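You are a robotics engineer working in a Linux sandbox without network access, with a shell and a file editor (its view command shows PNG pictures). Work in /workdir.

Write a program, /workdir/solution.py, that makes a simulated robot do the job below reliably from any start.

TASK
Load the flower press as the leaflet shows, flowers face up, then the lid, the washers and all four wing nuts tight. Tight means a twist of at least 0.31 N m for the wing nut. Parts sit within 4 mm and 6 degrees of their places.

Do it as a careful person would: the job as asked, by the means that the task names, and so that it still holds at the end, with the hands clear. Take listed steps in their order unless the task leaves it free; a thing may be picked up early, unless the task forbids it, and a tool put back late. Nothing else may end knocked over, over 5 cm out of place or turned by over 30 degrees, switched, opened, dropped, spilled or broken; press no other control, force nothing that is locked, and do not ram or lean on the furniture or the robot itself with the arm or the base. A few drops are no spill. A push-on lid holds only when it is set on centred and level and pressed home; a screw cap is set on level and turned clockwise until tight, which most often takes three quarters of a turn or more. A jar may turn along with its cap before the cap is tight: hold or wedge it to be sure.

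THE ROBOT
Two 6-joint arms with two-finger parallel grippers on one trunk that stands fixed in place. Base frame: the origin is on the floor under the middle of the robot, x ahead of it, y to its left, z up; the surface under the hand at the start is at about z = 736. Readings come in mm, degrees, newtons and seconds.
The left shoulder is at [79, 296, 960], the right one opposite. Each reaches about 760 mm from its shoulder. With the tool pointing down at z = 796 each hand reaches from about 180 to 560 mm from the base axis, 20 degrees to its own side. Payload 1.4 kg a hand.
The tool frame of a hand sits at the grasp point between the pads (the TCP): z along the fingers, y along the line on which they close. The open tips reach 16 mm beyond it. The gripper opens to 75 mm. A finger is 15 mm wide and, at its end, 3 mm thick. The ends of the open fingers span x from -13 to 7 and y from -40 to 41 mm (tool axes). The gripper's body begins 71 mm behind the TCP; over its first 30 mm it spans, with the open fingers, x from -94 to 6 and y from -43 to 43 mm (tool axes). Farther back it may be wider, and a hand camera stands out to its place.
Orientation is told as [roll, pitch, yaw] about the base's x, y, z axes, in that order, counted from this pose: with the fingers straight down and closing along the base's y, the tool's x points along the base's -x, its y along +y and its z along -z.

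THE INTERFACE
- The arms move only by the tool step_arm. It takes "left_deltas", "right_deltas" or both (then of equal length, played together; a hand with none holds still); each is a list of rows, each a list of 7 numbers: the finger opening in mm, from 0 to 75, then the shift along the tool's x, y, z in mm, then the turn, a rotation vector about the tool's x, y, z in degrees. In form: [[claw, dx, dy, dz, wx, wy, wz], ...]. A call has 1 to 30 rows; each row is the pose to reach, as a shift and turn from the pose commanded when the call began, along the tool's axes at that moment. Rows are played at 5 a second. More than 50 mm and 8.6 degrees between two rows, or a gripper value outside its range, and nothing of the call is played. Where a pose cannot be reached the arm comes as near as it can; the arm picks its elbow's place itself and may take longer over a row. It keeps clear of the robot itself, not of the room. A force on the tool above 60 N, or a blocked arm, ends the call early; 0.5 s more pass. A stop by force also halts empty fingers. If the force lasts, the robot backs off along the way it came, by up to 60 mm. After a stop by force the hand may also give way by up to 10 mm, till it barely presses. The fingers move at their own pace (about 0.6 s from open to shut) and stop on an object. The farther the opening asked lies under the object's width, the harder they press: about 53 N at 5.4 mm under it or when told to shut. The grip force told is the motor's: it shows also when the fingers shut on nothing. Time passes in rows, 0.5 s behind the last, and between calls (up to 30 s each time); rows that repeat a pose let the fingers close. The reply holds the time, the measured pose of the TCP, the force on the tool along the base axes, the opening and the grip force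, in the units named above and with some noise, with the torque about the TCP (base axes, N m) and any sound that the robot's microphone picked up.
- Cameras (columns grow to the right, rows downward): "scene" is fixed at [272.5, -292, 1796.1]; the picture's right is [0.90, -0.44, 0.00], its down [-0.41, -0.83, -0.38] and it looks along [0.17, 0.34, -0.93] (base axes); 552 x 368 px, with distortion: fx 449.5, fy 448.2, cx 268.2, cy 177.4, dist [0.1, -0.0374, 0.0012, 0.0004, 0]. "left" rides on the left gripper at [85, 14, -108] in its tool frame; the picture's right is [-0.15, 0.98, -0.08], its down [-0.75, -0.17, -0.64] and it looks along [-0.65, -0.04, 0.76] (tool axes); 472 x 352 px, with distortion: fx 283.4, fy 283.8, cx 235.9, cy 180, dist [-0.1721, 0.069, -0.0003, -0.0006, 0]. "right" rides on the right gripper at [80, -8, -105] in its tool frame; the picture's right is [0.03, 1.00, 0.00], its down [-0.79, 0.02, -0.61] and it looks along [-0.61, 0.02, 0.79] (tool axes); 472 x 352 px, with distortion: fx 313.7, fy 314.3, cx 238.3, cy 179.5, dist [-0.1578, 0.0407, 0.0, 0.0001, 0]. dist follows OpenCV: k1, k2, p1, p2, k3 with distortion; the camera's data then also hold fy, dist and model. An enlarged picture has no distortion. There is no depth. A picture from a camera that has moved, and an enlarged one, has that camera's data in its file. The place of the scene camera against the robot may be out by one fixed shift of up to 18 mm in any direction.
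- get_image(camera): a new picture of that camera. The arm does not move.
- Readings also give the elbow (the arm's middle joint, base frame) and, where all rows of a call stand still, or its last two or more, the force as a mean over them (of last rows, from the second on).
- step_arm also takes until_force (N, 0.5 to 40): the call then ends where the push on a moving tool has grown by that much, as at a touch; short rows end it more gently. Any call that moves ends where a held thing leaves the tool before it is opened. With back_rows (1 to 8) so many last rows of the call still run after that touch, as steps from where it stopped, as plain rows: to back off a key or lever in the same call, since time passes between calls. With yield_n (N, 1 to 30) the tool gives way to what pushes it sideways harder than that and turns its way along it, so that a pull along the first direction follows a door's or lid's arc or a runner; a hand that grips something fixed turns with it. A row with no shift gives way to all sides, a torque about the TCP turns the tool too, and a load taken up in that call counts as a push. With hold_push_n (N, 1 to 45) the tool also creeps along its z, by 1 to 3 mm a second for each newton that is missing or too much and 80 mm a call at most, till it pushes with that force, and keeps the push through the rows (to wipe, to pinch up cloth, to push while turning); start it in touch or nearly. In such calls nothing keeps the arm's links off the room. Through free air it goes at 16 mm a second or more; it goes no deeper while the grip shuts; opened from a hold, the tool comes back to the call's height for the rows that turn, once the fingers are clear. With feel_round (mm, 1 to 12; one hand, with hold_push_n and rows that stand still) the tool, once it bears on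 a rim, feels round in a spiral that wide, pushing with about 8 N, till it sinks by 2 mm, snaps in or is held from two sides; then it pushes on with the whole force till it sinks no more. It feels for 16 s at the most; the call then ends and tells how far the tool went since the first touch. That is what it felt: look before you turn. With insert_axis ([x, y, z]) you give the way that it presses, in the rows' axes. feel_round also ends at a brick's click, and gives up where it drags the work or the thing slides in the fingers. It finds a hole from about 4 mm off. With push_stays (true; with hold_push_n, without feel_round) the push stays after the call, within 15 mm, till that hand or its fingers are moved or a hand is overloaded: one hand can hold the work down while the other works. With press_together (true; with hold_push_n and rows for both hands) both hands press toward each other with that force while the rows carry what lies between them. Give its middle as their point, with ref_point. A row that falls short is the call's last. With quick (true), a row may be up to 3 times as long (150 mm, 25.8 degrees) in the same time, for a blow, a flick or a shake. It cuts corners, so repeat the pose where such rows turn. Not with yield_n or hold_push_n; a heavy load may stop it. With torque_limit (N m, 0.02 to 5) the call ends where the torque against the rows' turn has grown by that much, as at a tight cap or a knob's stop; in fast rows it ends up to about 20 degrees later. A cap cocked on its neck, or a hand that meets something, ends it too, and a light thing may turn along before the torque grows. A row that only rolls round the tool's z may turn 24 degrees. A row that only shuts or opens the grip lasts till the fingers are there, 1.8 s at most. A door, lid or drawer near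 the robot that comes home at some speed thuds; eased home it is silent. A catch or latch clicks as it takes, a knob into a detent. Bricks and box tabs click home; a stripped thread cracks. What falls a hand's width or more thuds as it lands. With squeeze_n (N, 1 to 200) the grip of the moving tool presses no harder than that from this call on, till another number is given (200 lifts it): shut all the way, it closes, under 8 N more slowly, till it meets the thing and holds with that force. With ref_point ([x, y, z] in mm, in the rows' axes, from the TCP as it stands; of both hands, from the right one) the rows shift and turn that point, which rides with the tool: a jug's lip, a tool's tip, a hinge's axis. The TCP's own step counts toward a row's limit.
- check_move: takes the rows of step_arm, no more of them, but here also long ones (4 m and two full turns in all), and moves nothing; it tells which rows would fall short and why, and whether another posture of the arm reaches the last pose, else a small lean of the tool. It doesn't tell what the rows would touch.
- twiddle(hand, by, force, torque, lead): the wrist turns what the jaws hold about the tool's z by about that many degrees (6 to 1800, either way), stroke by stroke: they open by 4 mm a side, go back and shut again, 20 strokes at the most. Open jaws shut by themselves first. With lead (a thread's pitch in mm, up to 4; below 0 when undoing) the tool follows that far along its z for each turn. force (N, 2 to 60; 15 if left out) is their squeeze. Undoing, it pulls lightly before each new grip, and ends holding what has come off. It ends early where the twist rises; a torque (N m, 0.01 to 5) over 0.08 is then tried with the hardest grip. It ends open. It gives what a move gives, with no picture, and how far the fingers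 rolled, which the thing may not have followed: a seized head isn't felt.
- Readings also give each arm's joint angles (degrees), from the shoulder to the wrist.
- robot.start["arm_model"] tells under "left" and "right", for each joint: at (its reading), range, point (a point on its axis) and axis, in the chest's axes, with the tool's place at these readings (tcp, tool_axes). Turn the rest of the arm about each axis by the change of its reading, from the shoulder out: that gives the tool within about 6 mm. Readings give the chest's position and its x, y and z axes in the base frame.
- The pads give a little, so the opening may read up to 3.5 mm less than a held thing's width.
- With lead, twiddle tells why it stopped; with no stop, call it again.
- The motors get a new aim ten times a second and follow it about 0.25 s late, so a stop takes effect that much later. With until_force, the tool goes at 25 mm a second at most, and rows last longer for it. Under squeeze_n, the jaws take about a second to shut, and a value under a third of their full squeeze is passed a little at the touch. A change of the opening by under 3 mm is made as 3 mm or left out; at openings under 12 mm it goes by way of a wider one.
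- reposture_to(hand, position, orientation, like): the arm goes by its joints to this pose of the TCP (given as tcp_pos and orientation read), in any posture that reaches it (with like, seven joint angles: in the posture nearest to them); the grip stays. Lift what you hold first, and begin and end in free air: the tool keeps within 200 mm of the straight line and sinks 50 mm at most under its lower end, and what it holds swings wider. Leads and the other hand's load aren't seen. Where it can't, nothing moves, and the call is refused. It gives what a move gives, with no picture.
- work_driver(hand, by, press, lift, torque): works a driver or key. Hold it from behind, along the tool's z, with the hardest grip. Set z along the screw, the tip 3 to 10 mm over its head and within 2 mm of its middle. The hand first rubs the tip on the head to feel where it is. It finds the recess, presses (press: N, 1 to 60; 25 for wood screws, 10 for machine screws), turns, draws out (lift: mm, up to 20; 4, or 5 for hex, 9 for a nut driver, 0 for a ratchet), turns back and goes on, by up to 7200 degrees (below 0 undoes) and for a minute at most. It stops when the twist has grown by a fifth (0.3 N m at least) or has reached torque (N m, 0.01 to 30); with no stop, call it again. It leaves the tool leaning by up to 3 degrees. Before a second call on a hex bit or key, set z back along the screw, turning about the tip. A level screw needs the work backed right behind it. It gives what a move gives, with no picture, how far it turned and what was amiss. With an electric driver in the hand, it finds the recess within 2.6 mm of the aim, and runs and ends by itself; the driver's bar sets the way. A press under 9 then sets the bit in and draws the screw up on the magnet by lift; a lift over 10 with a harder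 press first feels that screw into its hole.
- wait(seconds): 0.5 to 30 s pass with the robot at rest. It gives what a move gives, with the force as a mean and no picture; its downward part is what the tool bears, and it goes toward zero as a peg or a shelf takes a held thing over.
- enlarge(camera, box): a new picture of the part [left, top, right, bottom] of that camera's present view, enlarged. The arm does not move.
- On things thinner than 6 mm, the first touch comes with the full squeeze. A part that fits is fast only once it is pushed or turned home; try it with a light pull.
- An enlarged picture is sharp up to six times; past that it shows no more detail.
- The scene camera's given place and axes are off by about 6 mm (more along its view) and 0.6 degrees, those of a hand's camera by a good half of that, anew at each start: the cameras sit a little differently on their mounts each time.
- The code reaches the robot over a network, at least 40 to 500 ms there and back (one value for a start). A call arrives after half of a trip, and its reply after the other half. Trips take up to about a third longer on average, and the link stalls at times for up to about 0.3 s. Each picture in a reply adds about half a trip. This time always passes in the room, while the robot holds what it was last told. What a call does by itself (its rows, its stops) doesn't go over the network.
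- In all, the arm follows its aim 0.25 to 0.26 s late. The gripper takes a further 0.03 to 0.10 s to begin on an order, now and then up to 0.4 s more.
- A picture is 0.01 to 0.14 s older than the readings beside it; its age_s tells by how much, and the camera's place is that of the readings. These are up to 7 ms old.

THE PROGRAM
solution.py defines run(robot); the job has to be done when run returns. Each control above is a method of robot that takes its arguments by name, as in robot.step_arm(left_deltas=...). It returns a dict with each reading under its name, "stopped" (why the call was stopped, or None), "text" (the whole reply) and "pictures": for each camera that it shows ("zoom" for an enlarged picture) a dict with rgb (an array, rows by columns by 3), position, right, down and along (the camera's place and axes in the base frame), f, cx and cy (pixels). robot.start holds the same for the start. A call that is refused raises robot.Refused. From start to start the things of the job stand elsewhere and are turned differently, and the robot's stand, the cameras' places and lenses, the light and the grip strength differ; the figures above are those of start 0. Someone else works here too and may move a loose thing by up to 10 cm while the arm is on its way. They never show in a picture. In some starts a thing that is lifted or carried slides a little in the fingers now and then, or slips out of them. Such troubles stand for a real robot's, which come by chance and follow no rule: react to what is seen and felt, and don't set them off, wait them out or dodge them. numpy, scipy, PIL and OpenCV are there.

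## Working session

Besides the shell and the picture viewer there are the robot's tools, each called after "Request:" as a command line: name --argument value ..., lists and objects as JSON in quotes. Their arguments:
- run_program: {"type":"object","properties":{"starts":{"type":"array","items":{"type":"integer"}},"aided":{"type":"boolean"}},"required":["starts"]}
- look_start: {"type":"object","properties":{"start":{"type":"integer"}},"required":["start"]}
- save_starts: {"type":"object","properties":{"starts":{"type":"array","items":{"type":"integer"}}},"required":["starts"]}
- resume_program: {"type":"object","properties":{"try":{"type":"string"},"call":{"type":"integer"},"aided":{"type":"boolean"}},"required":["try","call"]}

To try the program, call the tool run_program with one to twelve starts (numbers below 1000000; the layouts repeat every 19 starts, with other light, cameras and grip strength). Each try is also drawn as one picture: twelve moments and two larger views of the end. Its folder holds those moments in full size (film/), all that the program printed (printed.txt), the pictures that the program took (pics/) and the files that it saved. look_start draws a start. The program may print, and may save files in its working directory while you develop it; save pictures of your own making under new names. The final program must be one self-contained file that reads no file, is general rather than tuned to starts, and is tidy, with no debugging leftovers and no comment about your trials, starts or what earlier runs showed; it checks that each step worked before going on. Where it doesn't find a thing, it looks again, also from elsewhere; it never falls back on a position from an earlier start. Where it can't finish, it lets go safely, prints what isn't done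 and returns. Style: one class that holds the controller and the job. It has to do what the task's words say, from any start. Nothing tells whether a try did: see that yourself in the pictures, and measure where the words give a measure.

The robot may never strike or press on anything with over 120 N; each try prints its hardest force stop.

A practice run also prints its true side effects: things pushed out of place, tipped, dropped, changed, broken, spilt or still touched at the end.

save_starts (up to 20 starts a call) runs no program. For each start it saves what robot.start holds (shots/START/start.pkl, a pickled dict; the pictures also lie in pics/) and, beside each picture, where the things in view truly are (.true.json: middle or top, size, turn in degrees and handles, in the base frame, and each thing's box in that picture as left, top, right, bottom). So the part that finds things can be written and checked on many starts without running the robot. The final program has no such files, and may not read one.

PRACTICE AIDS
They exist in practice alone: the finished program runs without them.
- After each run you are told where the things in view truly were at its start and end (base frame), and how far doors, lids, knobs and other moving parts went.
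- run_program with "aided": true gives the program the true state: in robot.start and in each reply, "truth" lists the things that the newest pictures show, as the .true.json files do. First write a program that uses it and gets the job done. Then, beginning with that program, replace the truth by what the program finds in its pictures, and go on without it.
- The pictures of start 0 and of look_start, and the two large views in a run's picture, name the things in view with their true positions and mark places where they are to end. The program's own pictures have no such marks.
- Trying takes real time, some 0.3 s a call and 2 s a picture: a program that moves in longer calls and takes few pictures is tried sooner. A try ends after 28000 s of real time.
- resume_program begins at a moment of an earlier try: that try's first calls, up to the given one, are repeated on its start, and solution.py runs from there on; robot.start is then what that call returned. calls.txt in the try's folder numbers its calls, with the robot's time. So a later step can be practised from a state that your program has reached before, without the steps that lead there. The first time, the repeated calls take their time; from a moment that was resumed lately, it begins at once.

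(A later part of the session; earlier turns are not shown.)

```bash
cd /workdir && cat src/85_screw.py src/90_job.py dev/harness.py build.py
```

```text
    # ------------------------------------------------------------------ turning the nuts

    # Heights of a nut when set on its stud, just short of its washer and home; the read twist to stop at, in N m.
    STARTED, SNUG, HOME, TIGHT = 65.0, 60.3, 59.0, 0.62

    def see_nut(self, arm, nut):
        """Measures a nut's turn, and its height against the stud's tip; tells whether it is on the stud."""
        nut.frame = self.press.frame @ nut.seat
        view, found = self.close_up(arm, nut, 6), []
        for yaw in sorted(range(-90, 90, 15), key=abs):
            nut.frame = self.press.frame @ nut.seat @ pose(spin(yaw))
            found.append((self.fit(nut, [view], [1, 1, 0, 0, 0, 6], 3), nut.frame))
            if found[-1][0] > 0.82:
                break
        support, nut.frame = max(found, key=lambda pair: pair[0])
        if support < 0.68 or not self.looks_right(nut, view):
            print('   no nut %.2f' % support)  # DEV
            return False
        seen, stud = nut.frame, self.make_thing("stud", self.press.frame @ pose(None, nut.seat[:3, 3] * [1, 1, 0]))
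        nut.seat = pose(inverse(self.press.frame) @ seen, np.minimum(nut.seat[:3, 3], self.STARTED * self.scale))
        nut.frame = self.press.frame @ nut.seat
        if self.fit(stud, [view], [0.7, 0.7, 0, 0, 0, 0], 1.5) < 0.5:
            print('   no tip')  # DEV
            return False
        ray = seen[:3, 3] + 9 * UP - view.frame[:3, 3]
        nut.frame = shifted(seen, ray * ((stud.frame - seen)[:2, 3] @ ray[:2]) / (ray[:2] @ ray[:2]))
        seat = inverse(self.press.frame) @ nut.frame
        print('   nut %.2f' % support, seat[:3, 3] / self.scale, '%.1f' % bearing(seat[:, 0]), 'press', self.press.frame[:3, 3], '%.1f' % bearing(self.press.frame[:, 0]), self.n)  # DEV
        if norm(self.STUDS * self.scale - seat[:2, 3]).min() > 3:
            return False
        nut.seat = seat
        return True

    def astride(self, nut, yaw, height=0):
        """The tool's pose with a finger on either side of a nut's hub."""
        return self.aimed(apply(self.press.frame, nut.seat[:3, 3]) + height * UP, yaw, point=(0, 0, 18.5))

    def stroke(self, arm, nut):
        """The yaws at which a hand begins and ends a stroke on a nut."""
        yaws = bearing(self.press.frame[:3, 3] - arm.shoulder) + np.arange(135, -136, -3)
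        yaws = [yaw for yaw in yaws if self.solve(arm, self.astride(nut, yaw))[1] > 8]
        if len(yaws) < 30:
            raise RuntimeError("the press has got out of the hands' reach")
        return yaws[0] - (yaws[0] - bearing((self.press.frame @ nut.seat)[:, 0])) % 180, yaws[-1]

    def wind(self, arm, start, goal, pace):
        """Link angles along a straight move in which the hand turns the way that its wrist allows."""
        facing = bearing(goal[:3, 3] - arm.shoulder)
        turn = wrap(bearing(-start[:, 0]) - facing) - wrap(bearing(-goal[:, 0]) - facing)
        back = np.r_[(start - goal)[:3, 3], 0, 0, turn]
        shares = np.linspace(1, 0, int(np.abs(back).max() / pace) + 2)[1:]
        return [self.solve(arm, nudged(goal, back * share))[0] for share in shares]

    def brace(self, arm):
        """Holds shut fingers beside an end of the press, so that it cannot turn along with a nut."""
        frame = self.press.frame @ pose(spin(90 - 90 * arm.side * np.sign(self.press.frame[1, 0])))
        place = apply(frame, np.array([58, -48, 56]) * self.scale - [0, 4.5, 0])
        slant = np.clip(wrap(78 * arm.side - bearing(frame[:, 0])), -45, -3)
        goal = self.aimed(place, bearing(frame[:, 0]) + slant, -50, point=(7, 0, 16))
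        if norm(gap(goal, self.hand(arm))[:3]) > 15:
            self.travel(arm, shifted(goal, -12 * frame[:3, 1]), 0)
        if norm(gap(goal, self.hand(arm))[:3]) > 3:
            self.move(arm, goal, step=3)

    def hover(self, arm, nut, braced):
        """Winds the open hand back above a nut and looks; returns the next stroke, or None if no nut is there."""
        for _ in range(6):
            if braced:
                self.brace(self.other(arm))
            elif not self.other(arm).parked:
                self.park(self.other(arm))
            first, last = self.stroke(arm, nut)
            here, above = self.hand(arm), self.astride(nut, first, 20)
            if norm(gap(above, here)[:2]) < 75 and lean(here) > 170:
                lifted = shifted(here, UP * (above - here)[2, 3])
                self.drive(arm, self.line(arm, here, lifted, 10) + self.wind(arm, lifted, above, 20), 42)
            else:
                self.cross(arm, above, 42)
            if not (self.see_press(self.look(arm)) and self.see_nut(arm, nut)):
                self.find_press()
                self.shift_press(self.press_site(*self.FOR_TURNING))
                continue
            first += wrap(bearing(nut.frame[:, 0]) - first, 180)
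            goal = self.astride(nut, first, 20)
            if norm(gap(goal, above)) < 12 and self.solve(arm, goal)[1] > 2:
                return first, last
        self.fitted = [part for part in self.fitted if part is not nut]
        return None

    def take_hub(self, arm, nut, yaw):
        """Grips a nut across its hub; tells whether the fingers are as far apart as the hub is wide."""
        self.move(arm, self.astride(nut, yaw, 17), self.astride(nut, yaw), step=6)
        self.settle(arm, self.astride(nut, yaw), (0, 0, 14), within=1.0, angle=2, tries=3)
        self.grip(arm, 0, squeeze_n=200)
        print('  hub', self.opening(arm), '%.0f' % yaw, self.n)  # DEV
        return 11 < self.opening(arm) / self.scale < 15.5

    def turn_to(self, arm, nut, yaw, pace):
        """Turns the gripped nut until the hand is at a yaw; returns the twist that is felt then."""
        self.drive(arm, self.wind(arm, self.hand(arm), self.astride(nut, yaw), pace))
        nut.seat = pose(spin(yaw - bearing(self.press.frame[:, 0])), nut.seat[:3, 3])
        print('   turned %.0f' % yaw, gap(self.astride(nut, yaw), self.hand(arm)), self.opening(arm), self.ft(arm), self.hand(self.other(arm))[:2, 3])  # DEV
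        return self.now[arm.name + "_ft_torque"][2]

    def run_down(self, arm, nut):
        """Screws a nut down until it is about to meet its washer."""
        for _ in range(30):
            stroke = self.hover(arm, nut, braced=False)
            if not stroke or nut.seat[2, 3] < self.SNUG * self.scale:
                return
            twist = self.take_hub(arm, nut, stroke[0]) and self.turn_to(arm, nut, stroke[1], 13)
            self.grip(arm, 42, 2)
            if twist > 0.22:
                return
        raise RuntimeError("a wing nut does not go down its stud")

    def lean_in(self, arm, twist):
        """Lets the hand on a nut and the one that braces take up a twist together."""
        push = self.press.frame[:3, 1] * arm.side * np.sign(self.press.frame[1, 0]) * twist / 0.12
        rows = {}
        for each, load in ((arm, np.r_[push, -twist * UP]), (self.other(arm), np.r_[-push, 0, 0, 0])):
            q = self.joints_for(each, each.aim)[0] + self.effort(each, each.q, load - each.load)
            aim = self.chain(each, np.clip(q, *(each.range + [0.3, -0.3]).T))[0]
            rows[each.name + "_deltas"] = [self.row(each, each.claw, aim)]
            each.aim, each.load = aim, load
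        if self.call("step_arm", quick=True, **rows)["stopped"]:
            for each in self.arms:
                self.anchor(each)

    def tighten(self, arm, nut):
        """Turns a nut on, in ever shorter steps, until its twist is well past what counts as tight."""
        twist = 0.0
        for _ in range(16):
            stroke = self.hover(arm, nut, braced=True)
            if not stroke:
                return
            if twist > self.TIGHT:
                nut.tight = nut.seat[2, 3] < (self.HOME + 1.5) * self.scale
                if nut.tight:
                    return
                twist = 0.0
            yaw, last = stroke
            gripped = self.take_hub(arm, nut, yaw)
            while gripped and yaw > last and twist <= self.TIGHT:
                if twist - 0.2 > -arm.load[5]:
                    self.lean_in(arm, twist - 0.12)
                yaw = max(last, yaw - np.clip(80 * (self.TIGHT - twist), 7, 45))
                twist = self.turn_to(arm, nut, yaw, 7)
                self.tell(arm, nut)  # DEV
            self.lean_in(arm, 0.0)
            self.grip(arm, 42, 2)
        raise RuntimeError("a wing nut does not get tight")

    # ------------------------------------------------------------------ the job

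    def get_to_know(self):
        self.faces = self.read_leaflet()
        for rows in ((490,), (330, 560)):
            if len(self.loose("tray")) < 2 or any(len(self.loose(kind)) < self.KIT[kind] for kind in list(self.KIT)[:4]):
                self.take_stock(["lid", "card", "base", "nut"], rows)
        if not self.loose("base") or len(self.loose("tray")) < 2:
            raise RuntimeError("the press and its two trays were not found")
        self.press = self.loose("base")[0]
        self.card_tray = max(self.loose("tray"), key=lambda tray: tray.frame[1, 3])
        self.tray_home = self.card_tray.frame

    def arrange(self):
        site = self.press_site(*self.FOR_LOADING)
        print('site', site[:2, 3], bearing(site[:, 0]))  # DEV
        self.shift_tray(self.card_tray, self.tray_berth(self.card_tray, site))
        for _ in range(3):
            self.shift_press(site)
            if self.measure_press():
                return
        raise RuntimeError("the press could not be measured")

    def load_cards(self):
        for number, face in enumerate(self.faces):
            if number >= len(self.on_press("card")):
                self.install("card", (0, 0, self.BOARD + number * self.CARD), face)
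        self.shift_tray(self.card_tray, self.tray_home)

    def on_press(self, kind):
        return [part for part in self.fitted if part.kind == kind]

    def fill_studs(self, kind, height):
        """Sets a part of a kind on each stud that has none."""
        for stud in self.STUDS:
            if all(norm(part.seat[:2, 3] - stud) > 20 for part in self.on_press(kind)):
                self.install(kind, (*stud, height))

    def close_press(self):
        stack = self.BOARD + len(self.faces) * self.CARD
        if not self.on_press("lid"):  # DEV
          self.install("lid", (0, 0, stack))  # DEV
        # FINAL self.install("lid", (0, 0, stack))
        self.fill_studs("washer", stack + self.LID)

    def nuts_of(self, arm):
        """The nuts on a hand's half of the press that are not yet tight."""
        return [nut for nut in self.on_press("nut")
                if nut.seat[0, 3] * self.press.frame[1, 0] * arm.side > 0 and not nut.tight]

    def fasten(self):
        """Sets the nuts on, runs them all down and then tightens them."""
        for _ in range(3):
            self.fill_studs("nut", self.STARTED)
            site = self.press_site(*self.FOR_TURNING)
            self.shift_press(site)
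            for work, arm in ((self.run_down, self.right), (self.run_down, self.left),
                              (self.tighten, self.left), (self.tighten, self.right)):
                for nut in self.nuts_of(arm):
                    self.shift_press(site)
                    work(arm, nut)
                    self.mark(work.__name__)  # DEV
            if sum(nut.tight for nut in self.on_press("nut")) == len(self.STUDS):
                return
        raise RuntimeError("a wing nut does not stay on its stud")

    def withdraw(self):
        """Sets down what is still held and takes both hands clear."""
        for arm in sorted(self.arms, key=lambda arm: (arm.held is not None, -lean(self.hand(arm)))):
            if arm.held:
                self.put_down(arm, arm.held.taken_at)
            elif arm.claw == 0 and self.opening(arm) > 1.2:
                self.let_go(arm)
            self.park(arm)

    def do_job(self):
        steps = [(self.calibrate, "measuring the arms"), (self.get_to_know, "finding the parts"),
                 (self.arrange, "bringing the work within reach"), (self.load_cards, "stacking the cards"),
                 (self.close_press, "putting on the lid and the washers"), (self.fasten, "tightening the wing nuts")]
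        try:
            while steps:
                steps[0][0]()
                steps.pop(0)
            print("The press is loaded and its four wing nuts are tight.")
        except (RuntimeError, ValueError, self.robot.Refused) as trouble:
            print(f"Stopped because {trouble}. Not done: {', '.join(name for _, name in steps)}.")
        with suppress(self.robot.Refused):
            self.withdraw()


def run(robot):
    FlowerPress(robot).do_job()
import sys,pickle,os,time,glob,traceback
from fp import *
np.set_printoptions(precision=2,suppress=True,linewidth=200)
T0=time.time()
class Dev(FlowerPress):
    budget=600; marked=0; between=1100
    def __init__(s,robot,resume=None):
        global T0; T0=time.time()
        if resume:
            s.__dict__.update(pickle.load(open('/workdir/runs/'+resume,'rb'))); s.robot=robot
            if 'left_tcp_pos' in robot.start: s.now=robot.start
            for a in s.arms: a.load=np.zeros(6)+a.load*(np.ndim(a.load)>0)
        else:
            super().__init__(robot); s.n=0; s.truth0=robot.start.get('truth'); s.key='%.0f_%.0f_%.0f'%tuple(s.scene_pose[:3,3])
        s.vfile=open('views.pkl','ab')
    def call(s,control,**kw):
        if time.time()-T0>Dev.budget or (Dev.budget<1e9 and time.time()-max(T0,Dev.marked)>Dev.between) or (Dev.budget<1e9 and os.path.exists('/workdir/STOP')): Dev.budget=1e9; raise KeyError('dev budget')
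        s.n+=1
        r=super().call(control,**kw)
        if r.get('truth'): s.truth=r['truth']
        if control not in('enlarge','get_image'):
            odd=[l for l in r['text'].split('\n') if not l.startswith(('stops so far','time_s','left_','right_','chest','left joints','right joints'))]
            if odd: print('  [%d %s]'%(s.n,control),odd)
        return r
    def look(s,*a,**k):
        v=super().look(*a,**k); v.n=s.n; v.truth=getattr(s,'truth',None)
        d=dict(v.__dict__); d.pop('rgb'); pickle.dump(d,s.vfile); s.vfile.flush(); return v
    def mark(s,name):
        s.call('wait',seconds=0.5); Dev.marked=time.time()
        pickle.dump({k:v for k,v in s.__dict__.items() if k not in('robot','vfile')},open(f'ck_{s.n}.pkl','wb')); print('CK',name,s.n,'t=%.0f real=%.0f'%(s.now['time_s'],time.time()-T0))
    def calibrate(s):
        f=f'/workdir/cache/{s.key}.pkl'
        if os.path.exists(f):
            d=pickle.load(open(f,'rb')); s.table=d['table']; s.table_tone=d['tone']
            for a in s.arms: a.offset,a.foot,a.mount=d[a.name]; s.anchor(a); s.park(a)
        else:
            super().calibrate()
            d=dict(table=s.table,tone=s.table_tone,**{a.name:(a.offset,a.foot,a.mount) for a in s.arms})
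            pickle.dump(d,open(s.key+'.cal','wb'))
            try: pickle.dump(d,open(f,'wb'))
            except OSError: pass
    def job(s,first=0,last=6):
        try:
            for f in [s.calibrate,s.get_to_know,s.arrange,s.load_cards,s.close_press,s.fasten][first:last]: f(); s.mark('STEP '+f.__name__)
            s.withdraw(); print('SUCCESS')
        except Exception: traceback.print_exc(file=sys.stdout); s.mark('fail')
    def see(s):
        s.call('get_image',camera='scene'); T=list(s.truth)
        for c in('left','right'):
            s.call('get_image',camera=c); T+=[t for t in s.truth if not any(t['name']==u['name'] and norm(np.array(t['centre'])-u['centre'])<3 for u in T)]
        s.truth=T
    def tp(s,name,near=None):
        s.see(); t=s.true(name,near,True)[0]; print('   T',t['name'],t['centre'],t['yaw'],t['tilt']); return np.array(t['centre']),t['yaw']
    def tell(s,arm,nut):
        if not s.truth0: return
        s.look(arm); p=apply(s.press.frame,nut.seat[:3,3])
        print('      T',[(t['centre'],t['yaw']) for t in s.true('lid',None,True)[:1]+s.true('nut',p,True)[:1]],arm.load[5])
    def ft(s,a): return np.r_[s.now.get(a.name+'_mean force',s.now[a.name+'_force']),s.now[a.name+'_ft_torque']]
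    def true(s,name,near=None,fresh=False):
        T=[t for t in (s.truth if fresh else s.truth0) if name in t['name'] and ('tray' in name or 'tray' not in t['name'])]
        if near is not None: T.sort(key=lambda t:norm(np.array(t['centre'][:2])-near[:2]))
        return T
def views(run):
    out={}; f=open(f'/workdir/runs/{run}/views.pkl','rb'); pics=sorted(glob.glob(f'/workdir/runs/{run}/pics/*zoom.png'),key=lambda p:int(os.path.basename(p).split('_')[0]))
    while True:
        try: d=pickle.load(f)
        except EOFError:
            for v,p in zip(list(out.values())[::-1],pics[::-1]): v.file=p
            return out
        out[d['n']]=LazyView(run=run,**d)
class LazyView(Record):
    def __getattr__(s,k):
        if k!='rgb': raise AttributeError(k)
        s.rgb=cv2.imread(s.file)[...,::-1].copy(); return s.rgb
def offline(run,ck=None):
    f=f'/workdir/runs/{run}/ck_{ck}.pkl' if ck else min(glob.glob(f'/workdir/runs/{run}/ck_*.pkl'),key=lambda f:int(f.split('_')[-1][:-4]))
    s=Dev.__new__(Dev); s.__dict__.update(pickle.load(open(f,'rb')))
    for a in s.arms: a.load=np.zeros(6)
    return s
def grid(v,frame,half,pitch,step):
    "picture on the xy plane of frame; rows x, columns y, grid lines every step"
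    n=[int(2*h/pitch) for h in half]
    im=np.ascontiguousarray(FlowerPress.rectify(v,frame@pose(None,[-half[0],-half[1],0]),n,pitch)[...,::-1]); o=im.copy()
    for a in np.arange(-(max(half)//step),max(half)//step+1)*step:
        r,c=int(round((a+half[0])/pitch)),int(round((a+half[1])/pitch))
        cv2.line(o,(0,r),(n[1],r),(255,255,0)); cv2.line(o,(c,0),(c,n[0]),(255,255,0))
        for i in(im,o): cv2.putText(i,'%g'%a,(0,r),0,0.35,(0,0,255)); cv2.putText(i,'%g'%a,(c,10),0,0.35,(0,0,255))
    return cv2.addWeighted(im,.7,o,.3,0)
def overlay(s,v,things,z=1):
    im=cv2.resize(np.ascontiguousarray(v.rgb[...,::-1]),None,fx=z,fy=z)
    for t in things:
        for p in s.project(v,s.outline(t,v)[0]): cv2.circle(im,tuple((((p+.5)*z-.5)*16).astype(int)),8,(0,255,0),-1,cv2.LINE_AA,4)
    return im
def label(im,t):
    cv2.putText(im,t,(2,12),0,.45,(0,0,255)); return im
def from_truth(s,t):
    n=t['name']; kind='base' if 'base' in n else 'lid' if 'lid' in n else 'washer' if 'washer' in n else 'nut' if 'nut' in n else 'card'
    return s.make_thing(kind,pose(spin(t['yaw']),np.array(t['centre'])-UP*t['size'][2]/2),n.split()[0] if kind=='card' else None)
import glob,sys,re
parts=[open(f).read().rstrip('\n')+'\n' for f in sorted(glob.glob('/workdir/src/*.py'))]
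text='\n'.join(parts)
open('/workdir/dev/fp.py','w').write(text)
final=''.join(l.replace('# FINAL ','') for l in text.splitlines(True) if not l.rstrip().endswith('# DEV'))
compile(final,'final','exec'); open('/workdir/dev/final.py','w').write(final)
if len(sys.argv)>1: open('/workdir/solution.py','w').write(final)
```

```bash
cd /workdir && cat tmp/tw.py; cat tmp/ev.py; python3 tmp/tw.py 029_start0 | tail -120 | cut -c1-220
```

```text
import sys,re
for run in sys.argv[1:]:
    print('==',run); line=''
    on=False
    for l in open(f'/workdir/runs/{run}/log.txt'):
        if l.startswith('  hub'): on=True
        m=re.match(r'   nut [\d.]+ \[(.*?)\] (\S+) press \[(.*?)\] (\S+) (\d+)',l)
        if m: z=m[1].split()[2]; py=m[4]; pp=[round(float(x)) for x in m[3].split()[:2]]; n=m[5]
        if not on: continue
        if m: line+=f'\n  z={z} p={pp},{py} n={n}'
        elif l.startswith('  hub'): line+=' hub '+l.split()[1]+' @'+l.split()[2]
        elif l.startswith('   turned'):
            g=re.findall(r'\[(.*?)\]',l); o=re.search(r'\] ([\d.]+) \[',l)[1]
            line+=' %s:%s'%(l.split()[1],g[1].split()[5])
        elif l.startswith('CK'): line+='\n'+l.strip()
        elif l.startswith('grasp base'): line+=' DRAG'
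        elif 'no nut' in l or 'no tip' in l or l.startswith('  ['): line+=' '+l.strip()[:100]
    print(line)
"""ev.py RUN from_regex to_regex : compact events"""
import sys,re
def ev(run,a,b,maxl=14):
    on=False; out=[]; line=''
    for l in open(f'/workdir/runs/{run}/log.txt'):
        if not on: on=re.search(a,l); continue
        B=[x.split() for x in re.findall(r'\[([-\d. e+]*?)\]',l)]; w=l.split()
        if l.startswith('grasp'):
            out.append(line); m=re.search(r"\('(\w)\w+', \[(.*)\], (.*?), '(.*)'",l)
            line=' %s %s %s'%(w[1][:4],','.join('%.0f'%float(x) for x in B[0]),(m[1]+m[2].replace(' ','')+' c'+m[4]) if m else 'None')
        elif l.startswith('   spot'): line+=' s%s/%s'%(w[2][1:],w[3][1:]) if w[1]!='base' else ' B'+w[3][1:]
        elif l.startswith('   settled'): line+='.' if max(abs(float(x)) for x in B[0][:3])<2.5 else '!'
        elif l.startswith('  seized'): line+=' GRIP'+w[1]
        elif l.startswith('   held'): line+=' h'+w[1][1:] if float(w[1])<0.7 or w[2]!='1' else ''
        elif l.startswith('  gate'): line+=' g'+w[1]
        elif l.startswith('   support'): line+=' sup'+w[1]
        elif l.startswith('  sits'): line+=' SITS'+w[1][0]
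        elif l.startswith('  berth'): line+=' berth'+w[1]
        elif l.startswith('   stirred'): line+=' stir'
        elif l.startswith('draw'): line+=' DRAW'+w[1]
        elif l.startswith('   no '): line+=' '+l.strip()
        elif l.startswith('   nut'): line+=' nut'+B[0][2]
        elif l.startswith('  ['): line+=' '+l.strip()[:90]
        elif l.startswith('CK'): line+=' CK '+' '.join(w[1:3])
        if re.search(b,l): break
    out.append(line); out=[o for o in out if o]
    print('==',run,len(out)); print('\n'.join(o[:230] for o in out[:maxl]))
if __name__=='__main__':
    for r in sys.argv[4:]: ev(r,sys.argv[1],sys.argv[2],int(sys.argv[3]))
== 029_start0
 hub 13.2 @-8 -80:0.08
  z=64.55 p=[342, -9],96.5 n=1261 hub 12.9 @101 -80:0.08
  z=64.19 p=[343, -11],95.1 n=1268 hub 13.2 @101 -80:0.05
  z=63.6 p=[344, -13],91.1 n=1277 hub 12.9 @101 -80:0.06
  z=63.01 p=[345, -15],89.6 n=1284 hub 13.4 @100 -81:0.08
  z=62.5 p=[346, -16],87.8 n=1292 hub 13.2 @99 -81:0.05
  z=61.85 p=[347, -18],83.5 n=1299 hub 12.9 @100 -81:0.1
  z=61.54 p=[349, -20],79.7 n=1307 hub 12.6 @100 -82:0.09
  z=61.22 p=[350, -21],75.5 n=1317 hub 12.9 @100 -82:0.1
  z=60.61 p=[350, -21],74.2 n=1325 hub 12.9 @99 -82:0.08
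  z=60.2 p=[349, -21],73.7 n=1333
CK run_down 1334 t=1746 real=2615 DRAG
  z=63.37 p=[342, -11],97.7 n=1355 hub 12.9 @7 -74:0.11
  z=64.27 p=[339, -11],95.8 n=1362 hub 12.9 @107 -74:0.06
  z=64.08 p=[339, -11],95.5 n=1369 hub 12.9 @107 -74:0.07
  z=63.58 p=[338, -11],94.5 n=1379 hub 12.9 @108 -74:0.05
  z=63.03 p=[338, -10],92.0 n=1387 hub 12.9 @108 -74:0.08
  z=62.36 p=[335, -9],90.0 n=1396 hub 12.9 @108 -74:0.06
  z=61.85 p=[333, -9],88.1 n=1404 hub 13.2 @108 -73:0.06
  z=61.46 p=[332, -8],87.0 n=1412 hub 12.9 @109 -73:0.11
  z=61.12 p=[332, -7],84.6 n=1419 hub 12.9 @109 -73:0.09
  z=60.59 p=[329, -6],82.6 n=1429 hub 12.9 @108 -73:0.09
  z=60.02 p=[328, -5],81.3 n=1436
CK run_down 1437 t=1918 real=2933 DRAG
  z=64.54 p=[341, -13],97.7 n=1460 hub 12.9 @-9 -165:0.09 DRAG
  z=64.28 p=[339, -32],97.4 n=1495
  z=64.32 p=[339, -30],97.5 n=1498 hub 13.2 @54 -167:0.11
  z=63.8 p=[339, -29],94.5 n=1506 hub 13.2 @14 -167:0.08
  z=63.34 p=[340, -28],91.3 n=1514 hub 13.2 @15 -167:0.07
  z=62.73 p=[339, -27],89.1 n=1523 hub 12.9 @15 -164:0.09
  z=62.14 p=[340, -27],87.8 n=1532 hub 12.9 @19 -164:0.08
  z=61.69 p=[341, -26],87.4 n=1541 hub 13.2 @17 -163:0.07
  z=61.31 p=[341, -25],86.3 n=1550 hub 12.9 @19 -163:0.1
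  z=60.69 p=[341, -25],84.7 n=1558 hub 13.2 @17 -163:0.09
  z=60.25 p=[339, -24],81.1 n=1568
CK run_down 1569 t=2145 real=3338 DRAG
  z=64.73 p=[345, -15],97.6 n=1590 hub 12.9 @-10 -156:0.03
  z=64.82 p=[344, -15],97.5 n=1598 hub 12.9 @25 -156:0.08
  z=64.16 p=[344, -13],92.5 n=1608 hub 13.2 @26 -156:0.08
  z=63.83 p=[347, -11],90.5 n=1616 hub 12.9 @26 -156:0.1
  z=63.25 p=[349, -9],87.7 n=1626 hub 12.9 @25 -155:0.1
  z=62.55 p=[352, -7],85.4 n=1634 hub 13.2 @27 -155:0.08
  z=62.13 p=[354, -7],83.5 n=1644 hub 12.9 @26 -154:0.07
  z=61.81 p=[358, -6],82.4 n=1652 hub 12.9 @27 -154:0.04
  z=61.9 p=[357, -6],79.8 n=1660 hub 4.5 @28
  z=61.43 p=[361, -4],79.4 n=1666 hub 12.6 @27 -154:0.06
  z=60.67 p=[365, -3],77.3 n=1674 hub 12.9 @28 -153:0.1
  z=60.25 p=[366, 0],71.5 n=1682
CK run_down 1683 t=2342 real=3681 DRAG
  z=60.36 p=[345, -7],98.6 n=1706 hub 12.6 @35 -10:0.02 -55:0.05 -100:0.06 -145:0.04 -164:0.12
  z=59.8 p=[346, -7],96.7 n=1725 hub 12.9 @18 -22:0.05 -67:0.08 -110:0.07 -154:0.17 -164:0.2
  z=59.27 p=[349, -5],93.8 n=1744 hub 12.9 @18 -15:0.17 -51:0.21 -84:0.24 -114:0.27 -142:0.42 -158:0.77
  z=59.27 p=[353, -9],87.8 n=1767
  z=59.17 p=[353, -9],87.6 n=1771
CK tighten 1772 t=2474 real=4143 DRAG
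  z=60.19 p=[339, -1],100.5 n=1796 hub 12.9 @56 11:0.08 -32:0.07 -76:0.04 -121:0.04 -155:0.1
  z=59.79 p=[342, 0],98.7 n=1814 hub 12.9 @26 -15:0.09 -58:0.1 -99:0.18 -135:0.19 -155:0.25
  z=59.33 p=[349, 1],90.8 n=1835
  z=59.23 p=[349, 1],90.9 n=1839 hub 12.9 @27 -2:0.31 -27:0.35 -49:0.37 -69:0.46 -81:0.66
  z=58.87 p=[351, 1],88.3 n=1860
  z=58.93 p=[351, 0],88.1 n=1863
CK tighten 1864 t=2607 real=4603 DRAG
  z=59.95 p=[338, 6],99.8 n=1892 hub 13.2 @125 80:0.02 35:0.08 -8:0.06 -53:0.07 -78:0.06
  z=59.46 p=[339, 6],101.4 n=1912 hub 13.2 @103 58:0.44 43:0.74
  z=59.48 p=[333, 18],86.3 n=1928
  z=59.35 p=[335, 16],85.9 n=1932
CK tighten 1933 t=2718 real=4866 DRAG
  z=59.95 p=[333, 2],99.1 n=1955 hub 12.9 @127 82:0.09 40:0.03 -5:0.05 -50:0.08 -72:0.
  z=59.47 p=[332, 3],98.1 n=1973 hub 12.9 @109 64:0.06 20:0.16 -17:0.2 -51:0.09 -72:0.28
  z=59.18 p=[325, 2],88.1 n=1991
  z=59.21 p=[326, 2],87.9 n=1995 hub 13.2 @118 91:0.31 66:0.34 43:0.41 27:0.43 11:0.51 3:0.68
  z=58.93 p=[324, 5],83.6 n=2019
  z=59.03 p=[327, 3],82.9 n=2022
CK tighten 2023 t=2845 real=5244
CK STEP fasten 2024 t=2846 real=5245
```

```bash
cd /workdir && for r in 9 10 11; do python3 tmp/tw.py 029_start$r | awk '/CK run_down/{n++} n>=4' | cut -c1-200; done; ls runs/029_start0; tail -30 runs/029_start0/printed.txt | cut -c1-250
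```

```text
CK run_down 1879 t=3083 real=4847 DRAG
  z=59.95 p=[366, 1],110.5 n=1901
  z=59.86 p=[366, 1],110.7 n=1904 hub 12.2 @-108 -153:0.03 -158:0.06
  z=59.82 p=[364, 0],109.6 n=1915 hub 12.2 @21 -24:0.16 -61:0.18 -96:0.25 -126:0.27 -154:0.3 -158:0.2
  z=59.48 p=[364, -1],108.5 n=1937 hub 12.2 @23 -11:0.32 -35:0.3 -60:0.29 -87:0.42 -103:0.74
  z=58.98 p=[374, -5],98.1 n=1957
  z=59. p=[373, -7],97.7 n=1960
CK tighten 1961 t=3209 real=5297 DRAG
  z=59.85 p=[359, -4],110.5 n=1987 hub 12.1 @27 -18:0.08 -61:0.07 -105:0.09 -147:0.17 -153:0.19
  z=59.5 p=[359, -4],107.2 n=2005 hub 12.4 @28 -7:0.26 -35:0.25 -65:0.33 -88:0.39
CK fail 2017 t=3307 real=5623
CK run_down 1808 t=3320 real=4721 DRAG
  z=60.38 p=[360, -5],108.8 n=1830 hub 12.8 @40 -5:0.03 -50:0.06 -95:0.1 -136:0.05 -163:0.1
  z=59.88 p=[358, -5],106.8 n=1850 hub 12.8 @19 -23:0.04 -68:0.07 -112:0.22 -144:0.21 -163:0.2
  z=59.26 p=[360, -5],104.5 n=1870 hub 12.8 @19 -14:0.26 -43:0.28 -70:0.33 -93:0.32 -117:0.36 -138:0.5 -148:0.85
  z=59.2 p=[363, -9],96.3 n=1896
  z=59.15 p=[363, -9],96.3 n=1900
CK tighten 1901 t=3492 real=5334 DRAG
  z=59.91 p=[360, -9],108.8 n=1923 hub 12.0 @40 -5:0.06 -50:0.06 -94:0.09 -137:0.15 -154:0.08
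  z=59.5 p=[361, -11],104.9 n=1943
CK fail 1947 t=3586 real=5611
CK run_down 2055 t=3482 real=5031
  z=60.1 p=[320, -20],-82.4 n=2061 hub 12.0 @-37 -82:0.02 -120:0.11
  z=59.8 p=[322, -19],-82.4 n=2075 hub 12.2 @62 21:0.03 -24:0.08 -67:0.14 -105:0.22 -120:0.21
  z=59.37 p=[325, -23],-84.7 n=2097 hub 12.2 @63 30:0.22 -2:0.25 -32:0.27 -60:0.32 -84:0.37 -104:0.48 -115:0.76
  z=59.37 p=[335, -33],-95.3 n=2124
CK fail 2126 t=3604 real=5607
calls.txt
ck_1054.pkl
ck_1137.pkl
ck_1232.pkl
ck_1334.pkl
ck_1437.pkl
ck_1569.pkl
ck_1683.pkl
ck_1772.pkl
ck_184.pkl
ck_1864.pkl
ck_1933.pkl
ck_2023.pkl
ck_2024.pkl
ck_245.pkl
ck_307.pkl
ck_374.pkl
ck_463.pkl
ck_5.pkl
ck_542.pkl
ck_615.pkl
ck_671.pkl
ck_696.pkl
ck_740.pkl
ck_821.pkl
ck_859.pkl
ck_89.pkl
ck_896.pkl
ck_931.pkl
ck_932.pkl
ck_980.pkl
film
film.png
log.txt
pics
printed.txt
solution.py
views.pkl
```

```bash
cd /workdir && awk '/CK tighten 1864/{on=1} on{print} /CK tighten 1933/{exit}' runs/029_start0/log.txt | tail -32 | cut -c1-230
```

```text
CK tighten 1864 t=2607 real=4603
grasp base [350.86   0.48 776.16] ('right', [(0, 0, 67), 45, 0, 0, 0], 45, '2.8')
   spot base 0.36 0.78 [350.91   2.75 776.78] 88 0
   settled [-0.39 -0.53 -0.49  0.07 -0.03  0.08] [ 51.18  41.62  84.58  54.67  87.5  -84.9 ]
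   settled [ 0.28  0.54 -0.65  0.25 -0.4  -0.11] [ 51.1   41.63  84.52  55.2   87.18 -84.89]
  seized 24.4 [-0.36  0.34  0.67 -0.12  0.42  0.17]
   spot base 0.46 0.85 [336.41   5.15 776.36] 100 0
   nut 0.91 [-51.73 -27.88  59.95] -154.8 press [338.23   5.59 735.97] 99.8 1892
  hub 13.2 125 1896
   turned 80 [ 1.15 -0.28  0.42  0.33 -0.3  -0.87] 13.2 [-2.8  -1.9  -0.3  -0.04  0.11  0.02] [380.78  88.15]
      T [([337.0, 4.0, 799.0], -80.0), ([374.0, -42.0, 804.0], -99.0)] 0.0
   turned 35 [ 1.18 -0.54  0.15 -0.07 -0.36 -0.67] 13.2 [ 0.6  -0.8   0.4   0.05  0.07  0.08] [380.78  88.15]
      T [([337.0, 4.0, 800.0], -80.0), ([374.0, -42.0, 804.0], -145.0)] 0.0
   turned -8 [-0.32 -2.33  1.   -0.31 -0.3  -0.78] 13.2 [ 2.7   0.7   0.6   0.25 -0.01  0.06] [380.78  88.15]
      T [([339.0, 4.0, 799.0], -79.0), ([376.0, -41.0, 804.0], 172.0)] 0.0
   turned -53 [-0.59 -2.15  1.07 -0.5  -0.07 -0.86] 13.2 [ 1.    0.2  -0.9   0.18 -0.12  0.07] [380.78  88.15]
      T [([339.0, 3.0, 800.0], -79.0), ([376.0, -42.0, 804.0], 128.0)] 0.0
   turned -78 [-1.89 -1.78  1.06 -0.47  0.05 -0.74] 13.2 [ 2.5   0.9  -0.6   0.08 -0.15  0.06] [380.78  88.15]
      T [([339.0, 3.0, 800.0], -79.0), ([376.0, -42.0, 804.0], 102.0)] 0.0
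   nut 0.93 [-51.77 -28.02  59.46] -178.8 press [338.64   5.88 735.92] 101.4 1912
  hub 13.2 103 1917
   turned 58 [15.28 -1.76  0.29  0.49 -3.1  -3.66] 13.2 [-5.7  -1.1  -0.4   0.05 -0.1   0.44] [390.93  86.14]
      T [([335.0, 14.0, 801.0], -95.0), ([359.0, -40.0, 804.0], 69.0)] -0.0
   turned 43 [11.08 -1.11  0.06  0.48 -2.18 -2.95] 12.6 [-8.1  -2.9  -1.2   0.11 -0.15  0.74] [392.75  85.38]
      T [([340.0, 13.0, 803.0], -95.0), ([364.0, -40.0, 804.0], 69.0)] -0.32
   spot base 0.25 0.90 [332.99  17.5  776.11] 86 0
   nut 0.94 [-51.97 -28.23  59.48] -17.1 press [332.99  17.5  736.05] 86.3 1928
   nut 0.93 [-51.78 -28.21  59.35] -16.6 press [334.76  16.1  735.76] 85.9 1932
CK tighten 1933 t=2718 real=4866
```

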